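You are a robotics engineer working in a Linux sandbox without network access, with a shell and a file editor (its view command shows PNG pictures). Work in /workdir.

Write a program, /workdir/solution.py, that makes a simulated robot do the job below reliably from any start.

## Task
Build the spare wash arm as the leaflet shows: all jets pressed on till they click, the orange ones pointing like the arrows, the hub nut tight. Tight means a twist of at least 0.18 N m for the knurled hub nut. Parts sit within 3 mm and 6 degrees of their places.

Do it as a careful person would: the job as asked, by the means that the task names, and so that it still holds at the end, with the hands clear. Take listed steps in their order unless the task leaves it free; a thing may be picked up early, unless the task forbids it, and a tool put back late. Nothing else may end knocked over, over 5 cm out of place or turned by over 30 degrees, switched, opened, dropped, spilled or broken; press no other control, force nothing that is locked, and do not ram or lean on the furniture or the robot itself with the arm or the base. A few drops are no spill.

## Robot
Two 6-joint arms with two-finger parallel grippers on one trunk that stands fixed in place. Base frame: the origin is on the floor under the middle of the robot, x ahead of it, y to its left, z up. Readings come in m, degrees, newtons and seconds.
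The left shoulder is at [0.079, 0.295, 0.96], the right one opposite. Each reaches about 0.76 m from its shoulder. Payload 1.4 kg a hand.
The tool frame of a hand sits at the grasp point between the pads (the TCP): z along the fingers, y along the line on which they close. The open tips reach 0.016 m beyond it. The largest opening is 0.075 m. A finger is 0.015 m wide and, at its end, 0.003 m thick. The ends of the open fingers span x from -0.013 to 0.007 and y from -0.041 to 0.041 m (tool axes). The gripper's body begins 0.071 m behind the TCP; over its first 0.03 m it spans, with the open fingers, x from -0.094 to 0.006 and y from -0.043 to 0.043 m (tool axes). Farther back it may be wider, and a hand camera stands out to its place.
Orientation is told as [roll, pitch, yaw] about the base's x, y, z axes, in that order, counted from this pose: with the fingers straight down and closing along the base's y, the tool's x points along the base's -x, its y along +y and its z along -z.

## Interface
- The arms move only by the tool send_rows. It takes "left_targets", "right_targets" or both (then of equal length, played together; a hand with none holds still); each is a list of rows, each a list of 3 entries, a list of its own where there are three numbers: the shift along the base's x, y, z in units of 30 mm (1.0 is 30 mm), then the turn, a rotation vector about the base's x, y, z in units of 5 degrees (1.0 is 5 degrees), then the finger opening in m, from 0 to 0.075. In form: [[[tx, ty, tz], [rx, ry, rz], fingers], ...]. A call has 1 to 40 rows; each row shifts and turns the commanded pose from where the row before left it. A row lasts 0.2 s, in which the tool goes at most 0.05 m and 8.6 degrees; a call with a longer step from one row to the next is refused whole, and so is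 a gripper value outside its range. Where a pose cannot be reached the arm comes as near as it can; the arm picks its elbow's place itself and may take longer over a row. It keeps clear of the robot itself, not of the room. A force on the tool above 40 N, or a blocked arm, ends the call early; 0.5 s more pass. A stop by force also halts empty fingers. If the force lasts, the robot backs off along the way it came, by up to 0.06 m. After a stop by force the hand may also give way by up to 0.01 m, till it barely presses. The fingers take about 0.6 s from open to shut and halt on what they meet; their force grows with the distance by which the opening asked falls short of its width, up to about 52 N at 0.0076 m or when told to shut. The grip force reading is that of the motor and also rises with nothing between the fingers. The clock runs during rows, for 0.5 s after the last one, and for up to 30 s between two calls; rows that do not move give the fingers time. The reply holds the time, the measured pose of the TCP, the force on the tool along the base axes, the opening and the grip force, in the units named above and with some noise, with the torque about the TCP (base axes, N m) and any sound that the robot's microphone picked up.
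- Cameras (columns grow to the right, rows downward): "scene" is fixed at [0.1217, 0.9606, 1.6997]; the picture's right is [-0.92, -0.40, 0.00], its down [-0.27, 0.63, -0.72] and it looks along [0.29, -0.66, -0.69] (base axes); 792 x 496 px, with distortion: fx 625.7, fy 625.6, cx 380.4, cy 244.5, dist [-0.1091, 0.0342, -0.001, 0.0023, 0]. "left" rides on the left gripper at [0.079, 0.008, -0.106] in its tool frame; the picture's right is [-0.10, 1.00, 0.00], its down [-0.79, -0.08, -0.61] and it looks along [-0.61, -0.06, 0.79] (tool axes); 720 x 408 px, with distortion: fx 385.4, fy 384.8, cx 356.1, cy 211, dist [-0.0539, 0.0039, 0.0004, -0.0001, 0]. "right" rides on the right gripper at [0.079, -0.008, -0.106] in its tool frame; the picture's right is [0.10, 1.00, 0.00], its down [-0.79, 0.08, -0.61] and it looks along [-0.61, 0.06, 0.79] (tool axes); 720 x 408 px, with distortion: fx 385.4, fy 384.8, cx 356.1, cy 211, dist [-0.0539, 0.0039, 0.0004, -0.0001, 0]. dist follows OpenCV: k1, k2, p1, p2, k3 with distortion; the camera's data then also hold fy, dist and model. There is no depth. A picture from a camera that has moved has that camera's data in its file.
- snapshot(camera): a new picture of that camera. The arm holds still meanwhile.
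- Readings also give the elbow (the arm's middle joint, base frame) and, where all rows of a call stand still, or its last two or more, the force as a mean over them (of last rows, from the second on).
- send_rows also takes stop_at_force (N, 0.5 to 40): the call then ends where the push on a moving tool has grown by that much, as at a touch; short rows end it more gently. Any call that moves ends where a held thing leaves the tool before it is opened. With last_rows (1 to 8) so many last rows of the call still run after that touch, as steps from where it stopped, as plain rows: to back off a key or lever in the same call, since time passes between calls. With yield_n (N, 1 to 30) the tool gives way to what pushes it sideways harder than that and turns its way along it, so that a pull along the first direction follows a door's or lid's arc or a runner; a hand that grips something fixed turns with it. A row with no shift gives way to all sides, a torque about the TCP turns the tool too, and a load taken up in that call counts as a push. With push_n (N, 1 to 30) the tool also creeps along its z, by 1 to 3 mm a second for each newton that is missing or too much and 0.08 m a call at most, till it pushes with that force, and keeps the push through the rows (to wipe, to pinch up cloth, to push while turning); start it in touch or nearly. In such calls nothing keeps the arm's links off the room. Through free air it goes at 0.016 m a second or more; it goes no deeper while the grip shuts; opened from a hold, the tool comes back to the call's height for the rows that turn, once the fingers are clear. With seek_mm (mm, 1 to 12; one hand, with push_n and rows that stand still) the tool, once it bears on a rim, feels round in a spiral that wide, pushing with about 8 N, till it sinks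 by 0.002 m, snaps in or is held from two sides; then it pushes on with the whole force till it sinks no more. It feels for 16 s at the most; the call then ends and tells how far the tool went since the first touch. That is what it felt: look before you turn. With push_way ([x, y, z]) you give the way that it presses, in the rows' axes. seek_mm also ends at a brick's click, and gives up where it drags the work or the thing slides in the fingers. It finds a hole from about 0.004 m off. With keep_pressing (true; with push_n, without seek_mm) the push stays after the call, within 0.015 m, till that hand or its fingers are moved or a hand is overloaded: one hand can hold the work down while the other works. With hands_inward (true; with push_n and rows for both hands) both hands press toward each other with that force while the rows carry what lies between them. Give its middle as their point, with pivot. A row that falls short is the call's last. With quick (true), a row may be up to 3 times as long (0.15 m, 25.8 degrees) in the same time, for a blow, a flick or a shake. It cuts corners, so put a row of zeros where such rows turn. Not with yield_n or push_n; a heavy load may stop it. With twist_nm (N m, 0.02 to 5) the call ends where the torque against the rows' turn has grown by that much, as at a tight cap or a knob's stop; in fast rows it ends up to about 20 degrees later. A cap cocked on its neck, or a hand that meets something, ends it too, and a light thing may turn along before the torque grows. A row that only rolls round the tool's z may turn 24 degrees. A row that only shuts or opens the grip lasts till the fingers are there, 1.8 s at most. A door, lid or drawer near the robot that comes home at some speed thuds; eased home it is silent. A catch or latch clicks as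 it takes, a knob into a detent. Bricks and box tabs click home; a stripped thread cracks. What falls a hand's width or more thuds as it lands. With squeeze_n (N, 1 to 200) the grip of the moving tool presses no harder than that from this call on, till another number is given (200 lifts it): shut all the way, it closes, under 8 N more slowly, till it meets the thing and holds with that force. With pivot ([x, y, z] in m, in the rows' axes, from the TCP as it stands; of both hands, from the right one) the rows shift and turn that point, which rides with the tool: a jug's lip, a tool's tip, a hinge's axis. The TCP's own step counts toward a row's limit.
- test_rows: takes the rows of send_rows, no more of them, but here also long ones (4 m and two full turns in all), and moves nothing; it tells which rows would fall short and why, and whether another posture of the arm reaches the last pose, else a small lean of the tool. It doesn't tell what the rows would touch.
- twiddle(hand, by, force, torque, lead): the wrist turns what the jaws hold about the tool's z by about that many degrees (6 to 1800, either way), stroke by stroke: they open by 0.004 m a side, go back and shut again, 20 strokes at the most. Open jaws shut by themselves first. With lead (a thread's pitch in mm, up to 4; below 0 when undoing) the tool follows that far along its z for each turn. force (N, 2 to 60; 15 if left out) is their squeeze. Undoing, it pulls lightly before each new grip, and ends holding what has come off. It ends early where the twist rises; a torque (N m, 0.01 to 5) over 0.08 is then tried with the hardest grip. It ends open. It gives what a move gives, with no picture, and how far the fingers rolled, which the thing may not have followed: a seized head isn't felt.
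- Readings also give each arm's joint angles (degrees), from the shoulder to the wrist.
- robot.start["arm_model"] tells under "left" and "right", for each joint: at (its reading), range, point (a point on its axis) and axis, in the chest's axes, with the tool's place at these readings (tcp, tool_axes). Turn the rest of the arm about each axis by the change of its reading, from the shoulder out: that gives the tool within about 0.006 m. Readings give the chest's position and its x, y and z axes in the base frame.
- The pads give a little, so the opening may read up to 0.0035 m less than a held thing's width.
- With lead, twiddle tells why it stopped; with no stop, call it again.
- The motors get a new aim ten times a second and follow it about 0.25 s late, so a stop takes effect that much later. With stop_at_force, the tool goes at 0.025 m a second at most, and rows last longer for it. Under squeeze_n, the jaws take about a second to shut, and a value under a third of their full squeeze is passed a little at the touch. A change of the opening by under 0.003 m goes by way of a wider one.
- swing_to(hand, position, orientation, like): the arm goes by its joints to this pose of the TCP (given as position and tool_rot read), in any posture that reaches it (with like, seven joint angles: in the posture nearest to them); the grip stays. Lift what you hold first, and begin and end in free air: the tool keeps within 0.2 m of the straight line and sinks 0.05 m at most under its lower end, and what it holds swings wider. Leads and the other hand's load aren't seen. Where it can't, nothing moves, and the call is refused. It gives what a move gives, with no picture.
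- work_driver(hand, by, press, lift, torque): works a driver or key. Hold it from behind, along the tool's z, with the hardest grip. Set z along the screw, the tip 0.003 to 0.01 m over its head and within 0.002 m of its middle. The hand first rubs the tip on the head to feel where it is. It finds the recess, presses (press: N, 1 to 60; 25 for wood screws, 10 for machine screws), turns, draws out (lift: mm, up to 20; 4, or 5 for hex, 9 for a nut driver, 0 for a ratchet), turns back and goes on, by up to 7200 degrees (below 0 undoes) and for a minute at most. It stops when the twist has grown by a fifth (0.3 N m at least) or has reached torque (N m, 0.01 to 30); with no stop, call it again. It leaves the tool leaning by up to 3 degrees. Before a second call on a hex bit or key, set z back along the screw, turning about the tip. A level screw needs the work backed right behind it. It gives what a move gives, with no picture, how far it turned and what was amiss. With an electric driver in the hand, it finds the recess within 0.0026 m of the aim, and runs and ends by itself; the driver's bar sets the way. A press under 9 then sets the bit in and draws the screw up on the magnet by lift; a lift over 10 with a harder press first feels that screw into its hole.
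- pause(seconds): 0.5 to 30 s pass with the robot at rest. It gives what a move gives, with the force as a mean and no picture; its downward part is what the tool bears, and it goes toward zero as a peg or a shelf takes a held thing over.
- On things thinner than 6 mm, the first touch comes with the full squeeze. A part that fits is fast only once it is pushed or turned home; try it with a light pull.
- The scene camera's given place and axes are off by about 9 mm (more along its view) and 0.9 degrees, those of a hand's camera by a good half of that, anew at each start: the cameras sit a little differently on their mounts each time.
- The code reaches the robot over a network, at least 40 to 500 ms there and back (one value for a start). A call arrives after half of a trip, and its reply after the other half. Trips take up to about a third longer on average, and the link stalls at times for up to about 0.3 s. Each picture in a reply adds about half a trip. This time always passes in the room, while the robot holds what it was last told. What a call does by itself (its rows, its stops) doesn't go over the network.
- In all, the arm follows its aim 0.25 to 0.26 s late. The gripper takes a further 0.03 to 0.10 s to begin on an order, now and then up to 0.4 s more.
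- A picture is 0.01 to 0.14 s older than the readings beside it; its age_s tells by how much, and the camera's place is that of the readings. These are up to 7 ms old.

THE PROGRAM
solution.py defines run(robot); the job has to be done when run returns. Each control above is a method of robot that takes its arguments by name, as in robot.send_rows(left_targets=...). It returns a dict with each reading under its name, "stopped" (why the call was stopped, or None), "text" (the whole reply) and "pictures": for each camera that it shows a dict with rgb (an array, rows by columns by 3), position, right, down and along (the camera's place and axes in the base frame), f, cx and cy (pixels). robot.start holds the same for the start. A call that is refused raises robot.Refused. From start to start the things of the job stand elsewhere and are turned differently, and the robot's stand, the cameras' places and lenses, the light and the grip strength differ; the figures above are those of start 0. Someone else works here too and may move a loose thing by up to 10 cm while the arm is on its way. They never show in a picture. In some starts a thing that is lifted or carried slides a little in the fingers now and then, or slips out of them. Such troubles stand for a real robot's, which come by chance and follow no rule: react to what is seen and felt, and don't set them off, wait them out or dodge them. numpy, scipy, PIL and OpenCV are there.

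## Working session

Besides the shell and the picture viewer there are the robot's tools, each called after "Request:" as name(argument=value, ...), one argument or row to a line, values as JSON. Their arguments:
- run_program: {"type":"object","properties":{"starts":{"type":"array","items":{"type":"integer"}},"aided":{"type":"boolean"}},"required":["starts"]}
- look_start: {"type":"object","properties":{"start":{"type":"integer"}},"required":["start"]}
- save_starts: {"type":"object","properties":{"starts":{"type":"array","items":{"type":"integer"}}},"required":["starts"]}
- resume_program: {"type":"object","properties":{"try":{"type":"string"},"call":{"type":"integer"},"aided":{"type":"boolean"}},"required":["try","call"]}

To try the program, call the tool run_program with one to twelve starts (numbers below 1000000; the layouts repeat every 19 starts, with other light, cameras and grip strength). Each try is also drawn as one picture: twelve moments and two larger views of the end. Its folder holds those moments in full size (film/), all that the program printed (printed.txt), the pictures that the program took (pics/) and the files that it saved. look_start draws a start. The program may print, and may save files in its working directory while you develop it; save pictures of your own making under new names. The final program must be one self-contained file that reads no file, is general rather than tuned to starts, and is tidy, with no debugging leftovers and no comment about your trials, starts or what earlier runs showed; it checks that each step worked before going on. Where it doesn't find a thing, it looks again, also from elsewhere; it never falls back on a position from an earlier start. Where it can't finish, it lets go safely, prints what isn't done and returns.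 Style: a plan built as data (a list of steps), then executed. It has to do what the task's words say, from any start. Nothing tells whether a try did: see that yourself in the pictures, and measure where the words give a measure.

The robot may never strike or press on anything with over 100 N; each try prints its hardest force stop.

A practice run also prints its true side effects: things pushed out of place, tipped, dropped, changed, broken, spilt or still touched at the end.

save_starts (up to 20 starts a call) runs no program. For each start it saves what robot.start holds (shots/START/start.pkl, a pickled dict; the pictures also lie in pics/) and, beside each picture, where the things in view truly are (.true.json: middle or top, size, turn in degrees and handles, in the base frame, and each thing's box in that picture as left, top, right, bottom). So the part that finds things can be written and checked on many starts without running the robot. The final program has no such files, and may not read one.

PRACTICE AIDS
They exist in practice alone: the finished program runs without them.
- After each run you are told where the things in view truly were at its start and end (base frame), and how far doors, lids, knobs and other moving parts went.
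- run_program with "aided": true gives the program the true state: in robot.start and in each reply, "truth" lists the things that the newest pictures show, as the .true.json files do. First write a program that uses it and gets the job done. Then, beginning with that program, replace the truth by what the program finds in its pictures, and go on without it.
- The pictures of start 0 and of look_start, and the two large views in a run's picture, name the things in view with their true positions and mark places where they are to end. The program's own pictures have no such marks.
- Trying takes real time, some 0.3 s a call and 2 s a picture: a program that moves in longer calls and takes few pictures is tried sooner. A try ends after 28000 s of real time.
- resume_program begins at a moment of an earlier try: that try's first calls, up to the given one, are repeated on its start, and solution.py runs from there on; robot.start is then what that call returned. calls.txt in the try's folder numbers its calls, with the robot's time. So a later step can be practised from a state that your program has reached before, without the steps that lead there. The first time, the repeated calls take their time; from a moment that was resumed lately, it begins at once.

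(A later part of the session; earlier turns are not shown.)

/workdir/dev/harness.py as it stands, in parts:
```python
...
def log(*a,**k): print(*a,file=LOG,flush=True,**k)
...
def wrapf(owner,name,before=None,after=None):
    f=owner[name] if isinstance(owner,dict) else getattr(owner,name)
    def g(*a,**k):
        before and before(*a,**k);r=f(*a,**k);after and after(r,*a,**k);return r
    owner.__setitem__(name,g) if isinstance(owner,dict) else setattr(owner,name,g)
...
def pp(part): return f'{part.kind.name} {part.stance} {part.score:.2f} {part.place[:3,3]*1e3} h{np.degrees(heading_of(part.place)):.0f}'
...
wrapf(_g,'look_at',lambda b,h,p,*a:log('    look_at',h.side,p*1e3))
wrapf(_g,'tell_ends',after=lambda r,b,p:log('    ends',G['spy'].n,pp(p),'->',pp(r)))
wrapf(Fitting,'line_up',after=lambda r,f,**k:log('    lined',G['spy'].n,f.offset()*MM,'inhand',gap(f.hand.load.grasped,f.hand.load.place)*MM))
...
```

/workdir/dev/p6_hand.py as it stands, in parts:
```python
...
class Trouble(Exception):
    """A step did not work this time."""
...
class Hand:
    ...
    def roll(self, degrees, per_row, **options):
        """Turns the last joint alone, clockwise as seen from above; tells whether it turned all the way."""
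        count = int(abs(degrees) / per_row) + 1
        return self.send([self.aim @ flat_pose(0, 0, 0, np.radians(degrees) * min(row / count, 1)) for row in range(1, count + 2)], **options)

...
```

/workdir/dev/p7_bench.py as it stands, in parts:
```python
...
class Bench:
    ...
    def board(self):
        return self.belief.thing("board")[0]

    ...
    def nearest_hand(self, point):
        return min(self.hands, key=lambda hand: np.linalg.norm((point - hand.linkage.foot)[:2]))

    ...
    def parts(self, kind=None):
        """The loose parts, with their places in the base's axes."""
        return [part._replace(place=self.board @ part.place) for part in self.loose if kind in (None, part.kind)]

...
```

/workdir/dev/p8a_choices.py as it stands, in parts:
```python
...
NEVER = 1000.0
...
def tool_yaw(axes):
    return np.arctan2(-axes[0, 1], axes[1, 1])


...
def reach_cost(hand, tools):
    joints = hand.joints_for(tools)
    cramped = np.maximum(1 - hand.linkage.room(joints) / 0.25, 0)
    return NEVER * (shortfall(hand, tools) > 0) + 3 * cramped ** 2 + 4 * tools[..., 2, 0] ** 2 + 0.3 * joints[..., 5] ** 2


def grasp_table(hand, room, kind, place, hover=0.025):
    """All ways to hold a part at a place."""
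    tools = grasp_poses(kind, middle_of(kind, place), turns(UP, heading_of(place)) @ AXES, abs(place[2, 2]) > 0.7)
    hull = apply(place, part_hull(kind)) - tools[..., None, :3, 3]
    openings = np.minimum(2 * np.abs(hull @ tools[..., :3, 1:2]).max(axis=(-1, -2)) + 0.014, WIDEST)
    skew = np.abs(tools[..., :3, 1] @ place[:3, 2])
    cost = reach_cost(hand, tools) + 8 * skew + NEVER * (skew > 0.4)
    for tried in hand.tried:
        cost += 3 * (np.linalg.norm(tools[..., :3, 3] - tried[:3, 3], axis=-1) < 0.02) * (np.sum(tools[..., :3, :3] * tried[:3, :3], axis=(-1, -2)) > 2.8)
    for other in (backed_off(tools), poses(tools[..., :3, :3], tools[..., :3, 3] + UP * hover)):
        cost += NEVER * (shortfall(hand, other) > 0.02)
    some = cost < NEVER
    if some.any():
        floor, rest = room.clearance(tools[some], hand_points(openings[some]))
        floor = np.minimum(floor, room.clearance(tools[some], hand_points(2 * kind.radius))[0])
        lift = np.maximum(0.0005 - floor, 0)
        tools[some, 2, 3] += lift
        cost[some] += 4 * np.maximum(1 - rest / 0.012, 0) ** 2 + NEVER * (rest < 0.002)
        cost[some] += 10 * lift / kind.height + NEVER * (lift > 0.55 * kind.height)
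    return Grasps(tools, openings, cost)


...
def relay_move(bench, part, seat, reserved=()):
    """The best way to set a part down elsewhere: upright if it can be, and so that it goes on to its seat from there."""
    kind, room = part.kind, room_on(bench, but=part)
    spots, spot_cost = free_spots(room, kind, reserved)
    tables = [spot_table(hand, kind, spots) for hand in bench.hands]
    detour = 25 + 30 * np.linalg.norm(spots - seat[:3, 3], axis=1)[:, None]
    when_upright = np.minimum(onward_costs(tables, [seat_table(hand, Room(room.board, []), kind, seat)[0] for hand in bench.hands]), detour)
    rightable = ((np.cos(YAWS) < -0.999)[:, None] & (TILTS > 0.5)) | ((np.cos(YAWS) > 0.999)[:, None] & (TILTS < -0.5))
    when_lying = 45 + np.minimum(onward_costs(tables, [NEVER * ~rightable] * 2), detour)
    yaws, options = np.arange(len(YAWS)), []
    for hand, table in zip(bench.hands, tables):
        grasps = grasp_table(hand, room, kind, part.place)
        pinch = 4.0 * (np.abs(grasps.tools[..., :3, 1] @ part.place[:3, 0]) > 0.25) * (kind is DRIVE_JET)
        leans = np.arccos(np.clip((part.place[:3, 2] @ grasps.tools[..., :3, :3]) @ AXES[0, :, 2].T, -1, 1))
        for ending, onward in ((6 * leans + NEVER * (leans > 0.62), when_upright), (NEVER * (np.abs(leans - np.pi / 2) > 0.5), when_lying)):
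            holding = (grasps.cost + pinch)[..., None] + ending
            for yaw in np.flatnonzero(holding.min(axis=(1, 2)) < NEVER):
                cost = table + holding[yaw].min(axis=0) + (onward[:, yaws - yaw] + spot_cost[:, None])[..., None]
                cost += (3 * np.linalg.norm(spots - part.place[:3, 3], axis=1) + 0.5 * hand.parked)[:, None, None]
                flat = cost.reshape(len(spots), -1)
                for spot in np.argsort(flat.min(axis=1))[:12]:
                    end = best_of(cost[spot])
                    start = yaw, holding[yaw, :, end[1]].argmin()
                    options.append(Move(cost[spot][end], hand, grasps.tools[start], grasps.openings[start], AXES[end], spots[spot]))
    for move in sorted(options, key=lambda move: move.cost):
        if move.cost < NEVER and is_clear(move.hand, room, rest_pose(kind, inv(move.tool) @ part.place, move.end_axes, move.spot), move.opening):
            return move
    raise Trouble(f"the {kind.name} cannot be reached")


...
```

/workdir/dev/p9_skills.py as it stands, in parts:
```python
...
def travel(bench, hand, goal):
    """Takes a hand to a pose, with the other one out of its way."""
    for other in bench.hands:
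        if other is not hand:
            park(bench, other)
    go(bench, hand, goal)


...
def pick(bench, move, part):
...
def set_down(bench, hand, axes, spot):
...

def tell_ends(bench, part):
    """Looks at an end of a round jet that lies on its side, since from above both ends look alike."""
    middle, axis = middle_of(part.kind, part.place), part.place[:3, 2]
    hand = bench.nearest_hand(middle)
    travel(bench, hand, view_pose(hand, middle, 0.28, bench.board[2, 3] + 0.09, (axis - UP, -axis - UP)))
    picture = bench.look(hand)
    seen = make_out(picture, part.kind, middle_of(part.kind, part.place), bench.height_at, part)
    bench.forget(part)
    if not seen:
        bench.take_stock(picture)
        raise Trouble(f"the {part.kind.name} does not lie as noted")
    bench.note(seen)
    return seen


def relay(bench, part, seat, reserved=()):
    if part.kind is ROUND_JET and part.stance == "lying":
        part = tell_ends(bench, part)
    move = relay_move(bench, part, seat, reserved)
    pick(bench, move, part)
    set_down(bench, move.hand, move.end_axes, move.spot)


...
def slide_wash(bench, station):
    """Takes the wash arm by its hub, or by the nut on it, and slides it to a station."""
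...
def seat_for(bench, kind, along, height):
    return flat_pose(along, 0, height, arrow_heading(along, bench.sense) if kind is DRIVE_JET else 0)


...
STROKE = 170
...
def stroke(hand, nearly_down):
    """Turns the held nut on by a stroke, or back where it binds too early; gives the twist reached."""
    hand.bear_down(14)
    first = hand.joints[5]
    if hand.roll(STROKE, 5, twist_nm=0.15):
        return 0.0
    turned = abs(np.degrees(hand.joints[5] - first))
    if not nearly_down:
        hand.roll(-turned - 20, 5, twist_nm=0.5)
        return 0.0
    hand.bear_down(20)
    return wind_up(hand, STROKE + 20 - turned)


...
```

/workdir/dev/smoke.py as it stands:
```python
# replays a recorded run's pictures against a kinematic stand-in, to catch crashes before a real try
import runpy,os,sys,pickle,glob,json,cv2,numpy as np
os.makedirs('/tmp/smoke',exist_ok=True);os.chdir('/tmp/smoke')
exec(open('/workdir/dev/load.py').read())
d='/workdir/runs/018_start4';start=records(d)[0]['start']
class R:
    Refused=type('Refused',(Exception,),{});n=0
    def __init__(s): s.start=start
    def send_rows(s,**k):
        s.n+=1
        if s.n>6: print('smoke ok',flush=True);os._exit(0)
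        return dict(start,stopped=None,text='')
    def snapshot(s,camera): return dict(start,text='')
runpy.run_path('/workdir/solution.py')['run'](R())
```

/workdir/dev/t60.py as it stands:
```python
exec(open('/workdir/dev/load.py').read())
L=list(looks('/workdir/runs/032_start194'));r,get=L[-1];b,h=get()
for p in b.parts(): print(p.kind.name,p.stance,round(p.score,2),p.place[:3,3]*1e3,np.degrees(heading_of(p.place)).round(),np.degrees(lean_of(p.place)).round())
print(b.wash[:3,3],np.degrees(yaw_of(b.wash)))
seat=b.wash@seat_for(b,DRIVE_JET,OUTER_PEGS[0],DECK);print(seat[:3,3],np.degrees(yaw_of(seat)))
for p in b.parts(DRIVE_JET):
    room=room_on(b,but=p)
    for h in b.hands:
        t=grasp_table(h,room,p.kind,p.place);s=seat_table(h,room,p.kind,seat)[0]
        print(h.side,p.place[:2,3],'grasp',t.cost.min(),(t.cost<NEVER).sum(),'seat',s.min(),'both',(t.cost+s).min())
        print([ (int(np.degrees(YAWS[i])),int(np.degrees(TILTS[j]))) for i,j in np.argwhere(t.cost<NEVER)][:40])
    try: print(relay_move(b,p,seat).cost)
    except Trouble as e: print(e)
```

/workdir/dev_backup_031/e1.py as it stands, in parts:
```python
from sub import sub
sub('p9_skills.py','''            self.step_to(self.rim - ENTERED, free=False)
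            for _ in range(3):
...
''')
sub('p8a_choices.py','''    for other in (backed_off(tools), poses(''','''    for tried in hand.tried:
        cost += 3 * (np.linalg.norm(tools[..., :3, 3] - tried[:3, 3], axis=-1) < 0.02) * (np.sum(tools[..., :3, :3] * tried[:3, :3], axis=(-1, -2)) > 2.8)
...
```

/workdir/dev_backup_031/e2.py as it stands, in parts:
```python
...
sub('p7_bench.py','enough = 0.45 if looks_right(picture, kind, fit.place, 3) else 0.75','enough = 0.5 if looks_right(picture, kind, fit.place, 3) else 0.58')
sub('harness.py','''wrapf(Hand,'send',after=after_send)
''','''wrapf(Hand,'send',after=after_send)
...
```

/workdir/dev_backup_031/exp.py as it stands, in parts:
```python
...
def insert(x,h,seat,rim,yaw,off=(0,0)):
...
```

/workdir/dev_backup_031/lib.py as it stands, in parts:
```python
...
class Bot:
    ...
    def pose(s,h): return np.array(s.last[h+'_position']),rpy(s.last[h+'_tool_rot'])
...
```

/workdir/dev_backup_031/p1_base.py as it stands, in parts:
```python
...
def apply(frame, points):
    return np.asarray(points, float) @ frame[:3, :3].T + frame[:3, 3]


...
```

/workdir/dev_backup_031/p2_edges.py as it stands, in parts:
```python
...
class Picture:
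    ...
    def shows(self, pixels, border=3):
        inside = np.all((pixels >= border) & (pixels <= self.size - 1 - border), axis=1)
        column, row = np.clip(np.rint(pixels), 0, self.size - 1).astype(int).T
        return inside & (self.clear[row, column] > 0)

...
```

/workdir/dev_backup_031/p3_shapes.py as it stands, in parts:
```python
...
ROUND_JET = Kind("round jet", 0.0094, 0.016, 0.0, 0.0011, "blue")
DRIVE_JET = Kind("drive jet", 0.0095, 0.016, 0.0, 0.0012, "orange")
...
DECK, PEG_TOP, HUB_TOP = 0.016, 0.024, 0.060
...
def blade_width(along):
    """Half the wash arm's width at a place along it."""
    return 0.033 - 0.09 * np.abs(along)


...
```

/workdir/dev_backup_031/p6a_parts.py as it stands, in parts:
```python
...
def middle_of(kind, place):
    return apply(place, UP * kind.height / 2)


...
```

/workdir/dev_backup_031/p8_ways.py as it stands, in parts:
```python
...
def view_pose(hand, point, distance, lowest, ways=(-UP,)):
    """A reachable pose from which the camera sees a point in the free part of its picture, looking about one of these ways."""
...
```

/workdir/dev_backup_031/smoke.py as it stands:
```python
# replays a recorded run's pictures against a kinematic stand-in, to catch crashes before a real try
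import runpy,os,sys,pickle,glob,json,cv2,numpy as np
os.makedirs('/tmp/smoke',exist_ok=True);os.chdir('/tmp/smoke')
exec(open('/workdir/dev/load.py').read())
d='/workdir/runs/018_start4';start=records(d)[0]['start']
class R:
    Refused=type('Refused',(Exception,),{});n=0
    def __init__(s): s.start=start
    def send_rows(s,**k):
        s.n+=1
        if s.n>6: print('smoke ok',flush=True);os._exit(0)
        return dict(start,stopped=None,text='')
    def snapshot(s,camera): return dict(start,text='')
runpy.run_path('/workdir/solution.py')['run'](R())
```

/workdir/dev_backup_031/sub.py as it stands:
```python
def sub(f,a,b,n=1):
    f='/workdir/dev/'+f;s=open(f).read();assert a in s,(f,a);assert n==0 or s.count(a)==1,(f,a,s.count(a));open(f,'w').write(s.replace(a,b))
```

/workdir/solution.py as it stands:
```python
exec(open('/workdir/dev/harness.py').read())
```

```bash
cd /workdir/dev; cat > /tmp/e3.py <<'EOF'
import sys;sys.path.insert(0,'/workdir/dev')
from sub import sub
sub('p9_skills.py','''def tell_ends(bench, part):
    """Looks at an end of a round jet that lies on its side, since from above both ends look alike."""
    middle, axis = middle_of(part.kind, part.place), part.place[:3, 2]
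    hand = bench.nearest_hand(middle)
    travel(bench, hand, view_pose(hand, middle, 0.28, bench.board[2, 3] + 0.09, (axis - UP, -axis - UP)))
''','''def look_closely(bench, part):
    """Looks at a loose part from near by; at a round jet on its side from an end, since from above both ends look alike."""
    middle, axis = middle_of(part.kind, part.place), part.place[:3, 2]
    ways = (axis - UP, -axis - UP) if part.kind is ROUND_JET and part.stance == "lying" else (-UP,)
    hand = bench.nearest_hand(middle)
    travel(bench, hand, view_pose(hand, middle, 0.28, bench.board[2, 3] + 0.09, ways))
''')
sub('p9_skills.py','''def relay(bench, part, seat, reserved=()):
    if part.kind is ROUND_JET and part.stance == "lying":
        part = tell_ends(bench, part)
    move = relay_move(bench, part, seat, reserved)
    pick(bench, move, part)
    set_down(bench, move.hand, move.end_axes, move.spot)
''','''def carry_over(bench, part, move):
    pick(bench, move, part)
    set_down(bench, move.hand, move.end_axes, move.spot)


def make_room(bench, part):
    """Moves a loose neighbour, or else the wash arm, away from a part that cannot be grasped."""
    for other in bench.parts():
        if 0.012 < np.linalg.norm(other.place[:3, 3] - part.place[:3, 3]) < 0.065:
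            move = relay_move(bench, other, bench.wash @ seat_for(bench, other.kind, 0, DECK), [(*part.place[:2, 3], 0.05, 0)])
            if move:
                return carry_over(bench, other, move)
    along, across, _ = apply(inv(bench.wash), part.place[:3, 3])
    if abs(along) > 0.23 or abs(across) > blade_width(min(abs(along), 0.2)) + 0.045:
        raise Trouble(f"the {part.kind.name} cannot be reached")
    slide_wash(bench, bench.wash @ pose((0, -0.03 * np.sign(across), 0)))


def relay(bench, part, seat, reserved=()):
    """Sets a loose part down where it is easier to take to its seat, or does what has to come before that."""
    if part.stance != "flat" or part.score < 0.8 or bench.retries:
        noted, part = part, look_closely(bench, part)
        if part.stance == "flat" != noted.stance:
            return
    move = relay_move(bench, part, seat, reserved)
    if move:
        carry_over(bench, part, move)
    else:
        make_room(bench, part)
''')
sub('p8a_choices.py','''            return move
    raise Trouble(f"the {kind.name} cannot be reached")
''','''            return move
    return None
''')
sub('p8a_choices.py','''"""The best way to set a part down elsewhere: upright if it can be, and so that it goes on to its seat from there."""''','''"""The best way, or None, to set a part down elsewhere: upright if it can be, and so that it goes on to its seat from there."""''')
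sub('p8a_choices.py','''    cost = reach_cost(hand, tools) + 8 * skew + NEVER * (skew > 0.4)
''','''    by_the_ends = (skew > 0.98) & (not kind.bore)
    cost = reach_cost(hand, tools) + np.where(by_the_ends, 20, 8 * skew + NEVER * (skew > 0.4))
''')
sub('p9_skills.py','hand.roll(STROKE, 5, twist_nm=0.15)','hand.roll(STROKE, 3 if nearly_down else 5, twist_nm=0.15)')
sub('harness.py',"wrapf(_g,'tell_ends'","wrapf(_g,'make_room',lambda b,p:log('  make_room',G['spy'].n,pp(p)))\nwrapf(_g,'look_closely'")
EOF
python /tmp/e3.py; cat >> t60.py <<'EOF'
for p in b.parts(DRIVE_JET):
    m=relay_move(b,p,seat);print(m and (m.cost,m.hand.side,m.opening,m.spot,np.degrees(tool_yaw(m.tool))))
EOF
sed -i 's/    try: print(relay_move(b,p,seat).cost)/    try: pass/' t60.py; python t60.py | tail -4; cat t22.py; sed -n 1,60p p3_shapes.py
```

```text
right [0.46 0.23] grasp 1006.3513732728497 0 seat 3006.5562060984525 both 5103.324467063998
[]
(np.float64(0.25026294850820563), 'left', np.float64(0.0329989185955596), array([0.36, 0.15, 0.75]), np.float64(-58.57628555909672))
(np.float64(66.39914776724115), 'left', np.float64(0.030304037123817795), array([0.4 , 0.17, 0.75]), np.float64(1.2485506918401308))
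exec(open('/workdir/dev/data.py').read())
import itertools
class R:
    def __init__(s,n): s.start=pickle.load(open(f'/workdir/shots/{n}/start.pkl','rb'))
for name,g in itertools.groupby(surveys(),key=lambda a:a[0]):
    if len(sys.argv)>1 and name not in sys.argv[1:]: continue
    b=Bench(R(int(name[5:])%19));b.found={'board','wash'}
    for _,e,p,parts in g:
        for n in('board','wash'): b.belief.put(n,e[n][0,3],e[n][1,3],yaw_of(e[n]))
        b.belief.mean[56]=e['board'][2,3];b.take_stock(p)
    ax=lambda a:f'y{np.degrees(tool_yaw(a)):.0f}t{np.degrees(np.arcsin(-a[2,0])):.0f}'
    t0=time.time();out=[]
    def need(points,tilt,spare):
        if within_reach(b,b.wash[None],points,tilt+spare,0)[0]: return
        st=best_station(b,points,tilt);out.append(f'SLIDE {b.wash[:2,3]*1e3}->{st[:2,3]*1e3}')
        for part in blockers(b,st):
            lane=[post for wash in between(b.wash,st,np.linspace(0,1,6)) for post in wash_posts(wash,[])]
            along = 0 if part.kind.bore else 0.12 * np.sign(apply(inv(st), part.place[:3, 3])[0])
            rel(part,st@seat_for(b,part.kind,along,DECK),lane)
        b.belief.put('wash',st[0,3],st[1,3],yaw_of(st))
    def rel(part,seat,lane=()):
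        m=relay_move(b,part,seat,lane);P=rest_pose(part.kind,inv(m.tool)@part.place,m.end_axes,m.spot)@inv(m.tool)@part.place
        out.append(f'(relay {part.kind.name[:5]} {part.stance[:3]} {m.hand.side[0]} {m.cost:.0f} {ax(m.tool)}>{ax(m.end_axes)} lean{np.degrees(lean_of(P)):.0f})');b.forget(part)
        b.note(Sighting(part.kind,'flat',flat_pose(*m.spot,yaw_of(P)),.9) if lean_of(P)<0.7 else Sighting(part.kind,'lying',P,.9))
    try:
      for s in make_plan(b):
        if s.action is reach_pegs: need([(a,0,0.05) for a in INNER_PEGS+OUTER_PEGS],np.radians(25),np.radians(5))
        if s.action is reach_hub: need([(0,0,0.065)],0,0)
        if s.action is fit_part:
            k=s.arguments[0];seat=seat_for(b,*s.arguments)
            for i in range(4):
                part=min(b.parts(k),key=lambda part: apply(inv(b.wash), part.place[:3, 3])[0]);m=direct_move(b,part,b.wash@seat)
                if m.cost<NEVER: break
                rel(part,b.wash@seat)
            out.append(f'{k.name[:3]}{m.hand.side[0].upper()}{m.cost:.0f}t{np.degrees(np.arcsin(-m.tool[2,0])):.0f}');b.forget(part);b.mounted.append((k,seat))
    except Trouble as e: out.append('TROUBLE '+str(e))
    print(name,round(time.time()-t0),' '.join(out))


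# ---------------------------------------------------------------- the things and their outlines

# Each kind of loose part: outer radius, height, radius of its bore, rounding of its rims, tone.
Kind = namedtuple("Kind", "name radius height bore bevel tone")
ROUND_JET = Kind("round jet", 0.0094, 0.016, 0.0, 0.0011, "blue")
DRIVE_JET = Kind("drive jet", 0.0095, 0.016, 0.0, 0.0012, "orange")
SLIP_RING = Kind("slip ring", 0.020, 0.008, 0.0125, 0.0005, "white")
COLLAR = Kind("bearing collar", 0.026, 0.012, 0.0125, 0.0005, "black")
SEAL = Kind("hub seal", 0.0185, 0.008, 0.0125, 0.0015, "red")
NUT = Kind("hub nut", 0.0208, 0.016, 0.0125, 0.0005, "yellow")
STOCK = {NUT: 1, COLLAR: 1, SEAL: 1, SLIP_RING: 1, ROUND_JET: 4, DRIVE_JET: 2}
JET_DOT, JET_DOT_TOP, JET_SOCKET = 0.002, 0.0168, 0.0055
NOZZLE_LOW, NOZZLE_HIGH = np.array([0.006, -0.0045, 0.008]), np.array([0.0198, 0.0045, 0.0151])

# The wash arm's own axes: x along it, z up, the origin under its hub.
DECK, PEG_TOP, HUB_TOP = 0.016, 0.024, 0.060
PEG_RADIUS, HUB_RADIUS = 0.005, 0.012
INNER_PEGS, OUTER_PEGS, ARROW_X = (-0.118, -0.065, 0.065, 0.118), (-0.175, 0.175), 0.149
WASH_CORNERS = np.array([(0.2, -0.015), (0.2, 0.015), (0, 0.033), (-0.2, 0.015), (-0.2, -0.015), (0, -0.033)])
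ARROW = np.array([(3.0, -11.2), (3.0, 1.7), (7.5, 1.7), (0, 12.1), (-7.5, 1.7), (-3.0, 1.7), (-3.0, -11.2)]) / 1000

# The board's own axes: x along it, the origin in the middle of its top.
BOARD_HALF, BOARD_THICKNESS = np.array([0.28, 0.18]), 0.008
BOARD_CORNERS = BOARD_HALF * [(1, -1), (1, 1), (-1, 1), (-1, -1)]
TABLE_HEIGHT = 0.75  # a common one; the pictures tell the true height

# A finger in the tool's axes, y counted outward from its pad: its outer front edge, its pad's rim, its back and its root.
FINGER_OUTER = np.array([(5.4, 3.1, 16), (6.6, 7.3, -12.8), (6.6, 18.6, -40), (7, 25, -58)]) / 1000
FINGER_PAD = np.array([(5.4, 0.4, 16), (-6, 0.4, 16), (-20, 0.4, 0), (-37, 0.4, -28), (-58, 0.4, -58)]) / 1000
FINGER_BACK = np.array([(-6, 3.1, 16), (-20, 5.5, 0), (-37, 13, -28), (-58, 25, -58)]) / 1000
FINGER_ROOT = np.array([(x, y, z) for x in (9, -60) for y in (-45, 27) for z in (-59, -75)]) / 1000
TIP, WIDEST = 0.016, 0.075

WASH_OUTLINE = polygon(WASH_CORNERS, 0.004, margin=0.008)
BOARD_OUTLINE = polygon(BOARD_CORNERS, 0.008, margin=0.004)
NOZZLE_OUTLINE = polygon([(NOZZLE_LOW[0], NOZZLE_LOW[1]), (NOZZLE_HIGH[0], NOZZLE_LOW[1]),
                          (NOZZLE_HIGH[0], NOZZLE_HIGH[1]), (NOZZLE_LOW[0], NOZZLE_HIGH[1])], 0.001, margin=0.0007)
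SLOT = pose((0.02, 0, 0.0115), rot((0, np.pi / 2, 0)))
SLOT_EDGES = moved_edges(flat_edges(polygon(np.array([(1, -3), (1, 3), (-1, 3), (-1, -3)]) / 1000, 0.0005, 0.0003), 0, "dark"), SLOT)


def ground(board, points, margin=0.0):
    """The height of the board or the table under some points."""
    on_board = np.all(np.abs(apply(inv(board), points)[..., :2]) < BOARD_HALF + margin, axis=-1)
    return board[2, 3] - np.where(on_board, 0, BOARD_THICKNESS)


def blade_width(along):
    """Half the wash arm's width at a place along it."""
    return 0.033 - 0.09 * np.abs(along)


def finger_points(points, side, opening):
    return points * (1, side, 1) + (0, side * opening / 2, 0)


def finger_edges(opening):
    rows = []
```

```bash
cd /workdir/dev; cat > build.py <<'EOF'
import glob,ast,sys,collections
head='''"""Builds the spare wash arm as its leaflet shows.

The hand cameras match the outlines of the board, the wash arm and the loose parts; a Kalman filter turns those
matches into the true places of both hands. The job itself is a list of steps (make_plan), each of which checks
its own result and is tried again after a trouble.
"""

'''
src=head+''.join(open(f).read() for f in sorted(glob.glob('/workdir/dev/p[0-9]*_*.py')) if not f.endswith('0.py'))
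open(sys.argv[1] if len(sys.argv)>1 else '/tmp/built.py','w').write(src)
t=ast.parse(src);used=collections.Counter()
for n in ast.walk(t):
    if isinstance(n,ast.Name) and isinstance(n.ctx,ast.Load): used[n.id]+=1
    if isinstance(n,ast.Attribute) and isinstance(n.ctx,ast.Load): used[n.attr]+=1
defs=set()
for n in ast.walk(t):
    if isinstance(n,(ast.FunctionDef,ast.ClassDef)): defs.add(n.name)
    if isinstance(n,ast.Name) and isinstance(n.ctx,ast.Store): defs.add(n.id)
    if isinstance(n,ast.Attribute) and isinstance(n.ctx,ast.Store): defs.add(n.attr)
    if isinstance(n,ast.arg): defs.add(n.arg)
    if isinstance(n,ast.alias): defs.add(n.asname or n.name)
import builtins
print('unused',sorted(d for d in defs if not used[d] and d not in('_','run','__init__')))
print('undefined',sorted({n.id for n in ast.walk(t) if isinstance(n,ast.Name)}-defs-set(dir(builtins))))
print(len(src.splitlines()),'lines; longest',max(map(len,src.splitlines())))
EOF
python build.py; python smoke.py
```

```text
unused []
undefined ['trouble']
2228 lines; longest 154
smoke ok
```

Request:
run_program(
  starts=[216,217,218,219,220,221,222,223,224,225,226,228],
  aided=true,
)

```text
start 216: the program ran to its end; ended at 1032 s after 463 calls; force stops 0; side effects: none; picture: runs/033_start216/film.png
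truly, at the start (base frame, m): drive jet middle [0.534, -0.03, 0.756], turned -98.0 degrees; slip ring middle [0.413, 0.001, 0.752], turned 116.0 degrees; bearing collar middle [0.419, -0.123, 0.754], turned -74.0 degrees; hub seal middle [0.397, -0.28, 0.751], turned -79.0 degrees; round jet middle [0.499, 0.149, 0.756], turned 95.0 degrees; round jet middle [0.547, 0.23, 0.748], turned -131.0 degrees; round jet middle [0.493, -0.459, 0.748], turned -18.0 degrees; round jet middle [0.504, -0.132, 0.756], turned -148.0 degrees; drive jet middle [0.453, -0.361, 0.756], turned -47.0 degrees; knurled hub nut middle [0.538, -0.205, 0.756], turned -164.0 degrees; green work board middle [0.58, -0.1, 0.744], turned -90.0 degrees; spare wash arm middle [0.615, -0.1, 0.778], turned -90.0 degrees
truly, at the end (base frame, m): drive jet middle [0.505, 0.045, 0.772], turned 86.0 degrees; slip ring middle [0.491, -0.13, 0.768], turned 83.0 degrees; bearing collar middle [0.492, -0.129, 0.778], turned -78.0 degrees; hub seal middle [0.492, -0.13, 0.788], turned 34.0 degrees; round jet middle [0.494, -0.065, 0.772], turned 83.0 degrees; round jet middle [0.497, -0.012, 0.772], turned -152.0 degrees; round jet middle [0.486, -0.248, 0.772], turned 10.0 degrees; round jet middle [0.488, -0.195, 0.772], turned -150.0 degrees; drive jet middle [0.478, -0.304, 0.772], turned -93.0 degrees; knurled hub nut middle [0.491, -0.13, 0.8], turned -165.0 degrees; spare wash arm middle [0.491, -0.13, 0.778], turned -93.0 degrees
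32 the hub nut does not lie as noted
The hub nut holds 0.44 N m.
end 463 calls 110 pics 1667 s real 98 cpu; votes 21683

start 217: the program ran to its end; ended at 905 s after 483 calls; force stops 0; side effects: none; picture: runs/033_start217/film.png
truly, at the start (base frame, m): drive jet middle [0.544, 0.166, 0.756], turned -71.0 degrees; slip ring middle [0.555, 0.425, 0.744], turned -105.0 degrees; bearing collar middle [0.521, -0.223, 0.746], turned -72.0 degrees; hub seal middle [0.441, 0.017, 0.752], turned -161.0 degrees; round jet middle [0.544, 0.21, 0.756], turned -96.0 degrees; round jet middle [0.391, 0.25, 0.749], turned -87.0 degrees; round jet middle [0.522, 0.008, 0.756], turned -103.0 degrees; round jet middle [0.468, -0.085, 0.756], turned 116.0 degrees; drive jet middle [0.508, -0.084, 0.756], turned 8.0 degrees; knurled hub nut middle [0.468, 0.122, 0.756], turned -130.0 degrees; green work board middle [0.58, 0.1, 0.744], turned -90.0 degrees; spare wash arm middle [0.615, 0.1, 0.778], turned -90.0 degrees
truly, at the end (base frame, m): drive jet middle [0.618, 0.325, 0.772], turned 52.0 degrees; bearing collar middle [0.508, 0.19, 0.778], turned -68.0 degrees; round jet middle [0.547, 0.241, 0.772], turned -154.0 degrees; round jet middle [0.579, 0.283, 0.772], turned 95.0 degrees; round jet middle [0.468, 0.138, 0.772], turned -131.0 degrees; round jet middle [0.436, 0.096, 0.772], turned 82.0 degrees; drive jet middle [0.397, 0.054, 0.772], turned -127.0 degrees; knurled hub nut middle [0.508, 0.19, 0.8], turned -160.0 degrees; spare wash arm middle [0.508, 0.19, 0.778], turned -127.0 degrees
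The hub nut holds 0.43 N m.
end 483 calls 109 pics 1491 s real 95 cpu; votes 20927

start 218: the program ran to its end; ended at 706 s after 382 calls; force stops 0; side effects: none; picture: runs/033_start218/film.png
truly, at the start (base frame, m): drive jet middle [0.428, 0.394, 0.748], turned 179.0 degrees; slip ring middle [0.321, 0.001, 0.752], turned 172.0 degrees; bearing collar middle [0.369, 0.398, 0.746], turned -11.0 degrees; hub seal middle [0.437, 0.156, 0.752], turned 91.0 degrees; round jet middle [0.392, -0.022, 0.756], turned 131.0 degrees; round jet middle [0.372, 0.297, 0.756], turned 87.0 degrees; round jet middle [0.302, -0.119, 0.756], turned 145.0 degrees; round jet middle [0.326, -0.202, 0.756], turned 166.0 degrees; drive jet middle [0.449, 0.03, 0.756], turned -71.0 degrees; knurled hub nut middle [0.361, -0.26, 0.748], turned -71.0 degrees; green work board middle [0.48, 0.05, 0.744], turned -90.0 degrees; spare wash arm middle [0.515, 0.05, 0.778], turned -90.0 degrees
truly, at the end (base frame, m): drive jet middle [0.48, 0.258, 0.772], turned 87.0 degrees; slip ring middle [0.466, 0.084, 0.768], turned -171.0 degrees; bearing collar middle [0.466, 0.084, 0.778], turned -46.0 degrees; hub seal middle [0.466, 0.084, 0.788], turned 76.0 degrees; round jet middle [0.469, 0.148, 0.772], turned -169.0 degrees; round jet middle [0.472, 0.201, 0.772], turned 65.0 degrees; round jet middle [0.463, 0.019, 0.772], turned 175.0 degrees; round jet middle [0.461, -0.034, 0.772], turned 165.0 degrees; drive jet middle [0.453, -0.091, 0.772], turned -92.0 degrees; knurled hub nut middle [0.466, 0.084, 0.8], turned -95.0 degrees; spare wash arm middle [0.466, 0.084, 0.778], turned -93.0 degrees; green work board middle [0.48, 0.05, 0.744], turned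 -90.0 degrees
The hub nut holds 0.43 N m.
end 382 calls 88 pics 1229 s real 71 cpu; votes 17086

start 219: the program ran to its end; ended at 889 s after 391 calls; force stops 0; side effects: none; picture: runs/033_start219/film.png
truly, at the start (base frame, m): drive jet middle [0.336, 0.095, 0.748], turned -23.0 degrees; slip ring middle [0.361, 0.17, 0.752], turned 141.0 degrees; bearing collar middle [0.372, 0.288, 0.754], turned 164.0 degrees; hub seal middle [0.399, 0.034, 0.752], turned 31.0 degrees; round jet middle [0.513, 0.293, 0.756], turned -70.0 degrees; round jet middle [0.564, 0.389, 0.748], turned -155.0 degrees; round jet middle [0.506, -0.053, 0.756], turned -179.0 degrees; round jet middle [0.398, -0.115, 0.756], turned -89.0 degrees; drive jet middle [0.385, -0.18, 0.756], turned -130.0 degrees; knurled hub nut middle [0.382, -0.237, 0.754], turned -1.0 degrees; green work board middle [0.53, 0.05, 0.744], turned -90.0 degrees; spare wash arm middle [0.565, 0.05, 0.778], turned -90.0 degrees
truly, at the end (base frame, m): drive jet middle [0.466, 0.278, 0.772], turned 89.0 degrees; slip ring middle [0.462, 0.103, 0.768], turned 131.0 degrees; bearing collar middle [0.462, 0.103, 0.778], turned 130.0 degrees; hub seal middle [0.462, 0.103, 0.788], turned -4.0 degrees; round jet middle [0.461, 0.168, 0.772], turned -90.0 degrees; round jet middle [0.461, 0.221, 0.772], turned -175.0 degrees; round jet middle [0.462, 0.038, 0.772], turned -168.0 degrees; round jet middle [0.462, -0.015, 0.772], turned -102.0 degrees; drive jet middle [0.457, -0.072, 0.772], turned -89.0 degrees; knurled hub nut middle [0.461, 0.103, 0.8], turned -53.0 degrees; spare wash arm middle [0.461, 0.103, 0.778], turned -90.0 degrees
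The hub nut holds 0.46 N m.
end 391 calls 88 pics 1447 s real 80 cpu; votes 16375

start 220: the program ran to its end; ended at 1714 s after 793 calls; force stops 0; side effects: none; picture: runs/033_start220/film.png
truly, at the start (base frame, m): drive jet middle [0.479, 0.044, 0.756], turned -59.0 degrees; slip ring middle [0.639, 0.233, 0.751], turned -81.0 degrees; bearing collar middle [0.465, -0.035, 0.754], turned 16.0 degrees; hub seal middle [0.65, -0.294, 0.752], turned -148.0 degrees; round jet middle [0.463, 0.202, 0.756], turned -129.0 degrees; round jet middle [0.545, 0.195, 0.756], turned 26.0 degrees; round jet middle [0.603, 0.032, 0.756], turned -97.0 degrees; round jet middle [0.455, -0.108, 0.756], turned 120.0 degrees; drive jet middle [0.51, -0.294, 0.756], turned 145.0 degrees; knurled hub nut middle [0.582, -0.252, 0.756], turned 135.0 degrees
truly, at the end (base frame, m): drive jet middle [0.49, 0.029, 0.772], turned 88.0 degrees; slip ring middle [0.484, -0.146, 0.768], turned -52.0 degrees; bearing collar middle [0.483, -0.146, 0.778], turned 22.0 degrees; hub seal middle [0.483, -0.146, 0.788], turned -129.0 degrees; round jet middle [0.484, -0.028, 0.772], turned -137.0 degrees; round jet middle [0.484, -0.081, 0.772], turned 7.0 degrees; round jet middle [0.482, -0.211, 0.772], turned -85.0 degrees; round jet middle [0.482, -0.264, 0.772], turned 102.0 degrees; drive jet middle [0.476, -0.321, 0.772], turned -90.0 degrees; knurled hub nut middle [0.483, -0.146, 0.8], turned 153.0 degrees; spare wash arm middle [0.483, -0.146, 0.778], turned -91.0 degrees
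324 the fingers missed the slip ring
332 the slip ring does not lie as noted
394 no slip ring was found
455 no slip ring was found
516 no slip ring was found
577 no slip ring was found
The hub nut holds 0.46 N m.
end 793 calls 247 pics 2628 s real 209 cpu; votes 42166

start 221: the program ran to its end; ended at 841 s after 450 calls; force stops 0; side effects: none; picture: runs/033_start221/film.png
truly, at the start (base frame, m): drive jet middle [0.469, 0.274, 0.756], turned -180.0 degrees; slip ring middle [0.488, 0.094, 0.752], turned -81.0 degrees; bearing collar middle [0.361, -0.226, 0.754], turned -178.0 degrees; hub seal middle [0.43, -0.335, 0.744], turned -78.0 degrees; round jet middle [0.359, -0.028, 0.756], turned -89.0 degrees; round jet middle [0.432, 0.255, 0.756], turned -4.0 degrees; round jet middle [0.528, -0.265, 0.756], turned -101.0 degrees; round jet middle [0.469, -0.099, 0.756], turned 162.0 degrees; drive jet middle [0.552, -0.309, 0.748], turned 96.0 degrees; knurled hub nut middle [0.489, -0.017, 0.756], turned 93.0 degrees; green work board middle [0.53, 0.0, 0.744], turned -90.0 degrees; spare wash arm middle [0.565, 0.0, 0.778], turned -90.0 degrees
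truly, at the end (base frame, m): drive jet middle [0.478, 0.25, 0.772], turned 87.0 degrees; slip ring middle [0.469, 0.075, 0.768], turned -102.0 degrees; bearing collar middle [0.469, 0.075, 0.778], turned -160.0 degrees; hub seal middle [0.469, 0.075, 0.788], turned -41.0 degrees; round jet middle [0.47, 0.14, 0.772], turned -56.0 degrees; round jet middle [0.471, 0.193, 0.772], turned -12.0 degrees; round jet middle [0.466, -0.043, 0.772], turned -87.0 degrees; round jet middle [0.467, 0.01, 0.772], turned 163.0 degrees; drive jet middle [0.46, -0.1, 0.772], turned -90.0 degrees; knurled hub nut middle [0.469, 0.075, 0.8], turned 80.0 degrees; spare wash arm middle [0.469, 0.075, 0.778], turned -91.0 degrees
The hub nut holds 0.50 N m.
end 450 calls 100 pics 1479 s real 87 cpu; votes 15007

start 222: the program ran to its end; ended at 882 s after 434 calls; force stops 0; side effects: none; picture: runs/033_start222/film.png
truly, at the start (base frame, m): drive jet middle [0.505, 0.28, 0.756], turned -65.0 degrees; slip ring middle [0.331, 0.123, 0.752], turned -5.0 degrees; bearing collar middle [0.411, 0.135, 0.754], turned -9.0 degrees; hub seal middle [0.305, -0.027, 0.752], turned 81.0 degrees; round jet middle [0.381, 0.37, 0.748], turned 65.0 degrees; round jet middle [0.324, 0.071, 0.756], turned -19.0 degrees; round jet middle [0.528, -0.242, 0.748], turned -59.0 degrees; round jet middle [0.431, -0.05, 0.756], turned 112.0 degrees; drive jet middle [0.388, 0.015, 0.756], turned 137.0 degrees; knurled hub nut middle [0.307, -0.229, 0.754], turned -14.0 degrees; green work board middle [0.48, 0.05, 0.744], turned -90.0 degrees; spare wash arm middle [0.515, 0.05, 0.778], turned -90.0 degrees
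truly, at the end (base frame, m): drive jet middle [0.476, 0.298, 0.772], turned 93.0 degrees; slip ring middle [0.484, 0.123, 0.768], turned 7.0 degrees; bearing collar middle [0.484, 0.123, 0.778], turned -7.0 degrees; hub seal middle [0.485, 0.124, 0.788], turned 111.0 degrees; round jet middle [0.475, 0.241, 0.772], turned 48.0 degrees; round jet middle [0.479, 0.188, 0.772], turned 34.0 degrees; round jet middle [0.494, 0.006, 0.772], turned -23.0 degrees; round jet middle [0.49, 0.058, 0.772], turned 128.0 degrees; drive jet middle [0.493, -0.052, 0.772], turned -86.0 degrees; knurled hub nut middle [0.484, 0.123, 0.8], turned 1.0 degrees; spare wash arm middle [0.484, 0.123, 0.778], turned -85.0 degrees; green work board middle [0.48, 0.05, 0.744], turned -90.0 degrees
113 the round jet does not lie as noted
The hub nut holds 0.44 N m.
end 434 calls 101 pics 1477 s real 98 cpu; votes 21038

start 223: the program ran to its end; ended at 1136 s after 514 calls; force stops 0; side effects: none; picture: runs/033_start223/film.png
truly, at the start (base frame, m): drive jet middle [0.437, 0.244, 0.756], turned 56.0 degrees; slip ring middle [0.526, 0.185, 0.752], turned -14.0 degrees; bearing collar middle [0.509, 0.385, 0.746], turned 1.0 degrees; hub seal middle [0.421, 0.02, 0.752], turned 71.0 degrees; round jet middle [0.439, 0.167, 0.756], turned 1.0 degrees; round jet middle [0.416, 0.349, 0.749], turned -1.0 degrees; round jet middle [0.635, -0.2, 0.756], turned -161.0 degrees; round jet middle [0.591, -0.209, 0.756], turned -147.0 degrees; drive jet middle [0.51, -0.163, 0.756], turned 81.0 degrees; knurled hub nut middle [0.556, -0.287, 0.748], turned -78.0 degrees
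truly, at the end (base frame, m): drive jet middle [0.45, 0.122, 0.772], turned 85.0 degrees; slip ring middle [0.432, -0.052, 0.768], turned -49.0 degrees; bearing collar middle [0.432, -0.052, 0.778], turned -57.0 degrees; hub seal middle [0.432, -0.052, 0.788], turned 40.0 degrees; round jet middle [0.437, 0.013, 0.772], turned -3.0 degrees; round jet middle [0.441, 0.066, 0.772], turned -41.0 degrees; round jet middle [0.428, -0.117, 0.772], turned -147.0 degrees; round jet middle [0.424, -0.17, 0.772], turned -142.0 degrees; drive jet middle [0.415, -0.226, 0.772], turned -94.0 degrees; knurled hub nut middle [0.433, -0.052, 0.8], turned -65.0 degrees; spare wash arm middle [0.433, -0.052, 0.778], turned -94.0 degrees
The hub nut holds 0.46 N m.
end 514 calls 119 pics 1867 s real 101 cpu; votes 18943

start 224: the program ran to its end; ended at 898 s after 402 calls; force stops 0; side effects: none; picture: runs/033_start224/film.png
truly, at the start (base frame, m): drive jet middle [0.501, 0.241, 0.756], turned 151.0 degrees; slip ring middle [0.334, 0.037, 0.752], turned -163.0 degrees; bearing collar middle [0.421, -0.102, 0.754], turned -49.0 degrees; hub seal middle [0.34, -0.052, 0.752], turned -114.0 degrees; round jet middle [0.434, -0.015, 0.756], turned 166.0 degrees; round jet middle [0.302, 0.265, 0.756], turned 33.0 degrees; round jet middle [0.388, -0.262, 0.756], turned 119.0 degrees; round jet middle [0.433, -0.303, 0.749], turned 178.0 degrees; drive jet middle [0.479, -0.358, 0.748], turned 167.0 degrees; knurled hub nut middle [0.319, -0.124, 0.756], turned 104.0 degrees; green work board middle [0.48, 0.0, 0.744], turned -90.0 degrees; spare wash arm middle [0.515, 0.0, 0.778], turned -90.0 degrees
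truly, at the end (base frame, m): drive jet middle [0.478, 0.286, 0.772], turned 90.0 degrees; slip ring middle [0.474, 0.111, 0.768], turned -144.0 degrees; bearing collar middle [0.474, 0.111, 0.778], turned -70.0 degrees; hub seal middle [0.474, 0.111, 0.788], turned -75.0 degrees; round jet middle [0.473, 0.176, 0.772], turned 176.0 degrees; round jet middle [0.473, 0.229, 0.772], turned 58.0 degrees; round jet middle [0.474, 0.046, 0.772], turned 139.0 degrees; round jet middle [0.475, -0.007, 0.772], turned -61.0 degrees; drive jet middle [0.47, -0.064, 0.772], turned -89.0 degrees; knurled hub nut middle [0.474, 0.111, 0.8], turned 123.0 degrees; spare wash arm middle [0.474, 0.111, 0.778], turned -89.0 degrees
The hub nut holds 0.47 N m.
end 402 calls 88 pics 1518 s real 76 cpu; votes 17164

start 225: the program ran to its end; ended at 1095 s after 502 calls; force stops 0; side effects: none; picture: runs/033_start225/film.png
truly, at the start (base frame, m): drive jet middle [0.636, 0.241, 0.756], turned -133.0 degrees; slip ring middle [0.541, 0.352, 0.744], turned 159.0 degrees; bearing collar middle [0.473, 0.069, 0.754], turned -9.0 degrees; hub seal middle [0.511, 0.184, 0.752], turned 127.0 degrees; round jet middle [0.476, 0.132, 0.756], turned 84.0 degrees; round jet middle [0.59, 0.297, 0.748], turned -60.0 degrees; round jet middle [0.555, 0.057, 0.756], turned -148.0 degrees; round jet middle [0.457, 0.005, 0.756], turned -52.0 degrees; drive jet middle [0.466, -0.194, 0.756], turned 86.0 degrees; knurled hub nut middle [0.589, -0.286, 0.754], turned 165.0 degrees; green work board middle [0.63, 0.0, 0.744], turned -90.0 degrees; spare wash arm middle [0.665, 0.0, 0.778], turned -90.0 degrees
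truly, at the end (base frame, m): drive jet middle [0.49, 0.289, 0.772], turned 87.0 degrees; slip ring middle [0.481, 0.114, 0.768], turned 128.0 degrees; bearing collar middle [0.481, 0.114, 0.778], turned 1.0 degrees; hub seal middle [0.481, 0.114, 0.788], turned 104.0 degrees; round jet middle [0.482, 0.179, 0.772], turned 73.0 degrees; round jet middle [0.483, 0.232, 0.772], turned -49.0 degrees; round jet middle [0.48, 0.049, 0.772], turned -170.0 degrees; round jet middle [0.479, -0.004, 0.772], turned -73.0 degrees; drive jet middle [0.472, -0.061, 0.772], turned -90.0 degrees; knurled hub nut middle [0.481, 0.114, 0.8], turned 113.0 degrees; spare wash arm middle [0.481, 0.114, 0.778], turned -91.0 degrees
The hub nut holds 0.51 N m.
end 502 calls 113 pics 1729 s real 96 cpu; votes 19684

start 226: the program ran to its end; ended at 907 s after 499 calls; force stops 0; side effects: none; picture: runs/033_start226/film.png
truly, at the start (base frame, m): drive jet middle [0.408, 0.35, 0.756], turned -178.0 degrees; slip ring middle [0.551, 0.428, 0.744], turned 114.0 degrees; bearing collar middle [0.408, 0.065, 0.754], turned -16.0 degrees; hub seal middle [0.447, 0.179, 0.752], turned 155.0 degrees; round jet middle [0.451, 0.349, 0.756], turned 110.0 degrees; round jet middle [0.553, -0.007, 0.756], turned -172.0 degrees; round jet middle [0.413, 0.125, 0.756], turned 133.0 degrees; round jet middle [0.446, -0.172, 0.756], turned -39.0 degrees; drive jet middle [0.571, -0.139, 0.756], turned -163.0 degrees; knurled hub nut middle [0.489, -0.057, 0.756], turned 31.0 degrees; green work board middle [0.58, 0.1, 0.744], turned -90.0 degrees; spare wash arm middle [0.615, 0.1, 0.778], turned -90.0 degrees
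truly, at the end (base frame, m): drive jet middle [0.494, 0.321, 0.772], turned 85.0 degrees; slip ring middle [0.478, 0.147, 0.768], turned 80.0 degrees; bearing collar middle [0.477, 0.147, 0.778], turned -22.0 degrees; hub seal middle [0.477, 0.147, 0.788], turned 148.0 degrees; round jet middle [0.485, 0.265, 0.772], turned 97.0 degrees; round jet middle [0.474, 0.082, 0.772], turned -146.0 degrees; round jet middle [0.482, 0.212, 0.772], turned 128.0 degrees; round jet middle [0.47, 0.029, 0.772], turned -30.0 degrees; drive jet middle [0.462, -0.027, 0.772], turned -93.0 degrees; knurled hub nut middle [0.478, 0.147, 0.8], turned 46.0 degrees; spare wash arm middle [0.478, 0.147, 0.778], turned -94.0 degrees
34 the round jet slipped out of the fingers
The hub nut holds 0.49 N m.
end 499 calls 115 pics 1579 s real 100 cpu; votes 24021

start 228: the program ran to its end; ended at 905 s after 469 calls; force stops 0; side effects: none; picture: runs/033_start228/film.png
truly, at the start (base frame, m): drive jet middle [0.38, 0.006, 0.756], turned -131.0 degrees; slip ring middle [0.548, 0.338, 0.75], turned 109.0 degrees; bearing collar middle [0.537, 0.422, 0.746], turned 105.0 degrees; hub seal middle [0.46, 0.04, 0.752], turned -99.0 degrees; round jet middle [0.494, 0.22, 0.756], turned 46.0 degrees; round jet middle [0.382, 0.287, 0.756], turned 94.0 degrees; round jet middle [0.498, -0.049, 0.756], turned 63.0 degrees; round jet middle [0.362, -0.101, 0.756], turned 6.0 degrees; drive jet middle [0.344, 0.061, 0.754], turned 113.0 degrees; knurled hub nut middle [0.37, 0.134, 0.756], turned -5.0 degrees; green work board middle [0.53, 0.05, 0.744], turned -90.0 degrees; spare wash arm middle [0.565, 0.05, 0.778], turned -90.0 degrees
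truly, at the end (base frame, m): drive jet middle [0.454, 0.291, 0.772], turned 92.0 degrees; slip ring middle [0.456, 0.116, 0.768], turned -3.0 degrees; bearing collar middle [0.456, 0.116, 0.778], turned 75.0 degrees; hub seal middle [0.456, 0.116, 0.788], turned -121.0 degrees; round jet middle [0.453, 0.181, 0.772], turned 40.0 degrees; round jet middle [0.451, 0.234, 0.772], turned 86.0 degrees; round jet middle [0.459, 0.051, 0.772], turned 65.0 degrees; round jet middle [0.461, -0.002, 0.772], turned 6.0 degrees; drive jet middle [0.458, -0.059, 0.772], turned -87.0 degrees; knurled hub nut middle [0.456, 0.116, 0.8], turned -39.0 degrees; spare wash arm middle [0.456, 0.116, 0.778], turned -87.0 degrees
The hub nut holds 0.53 N m.
end 469 calls 106 pics 1519 s real 98 cpu; votes 19751
```

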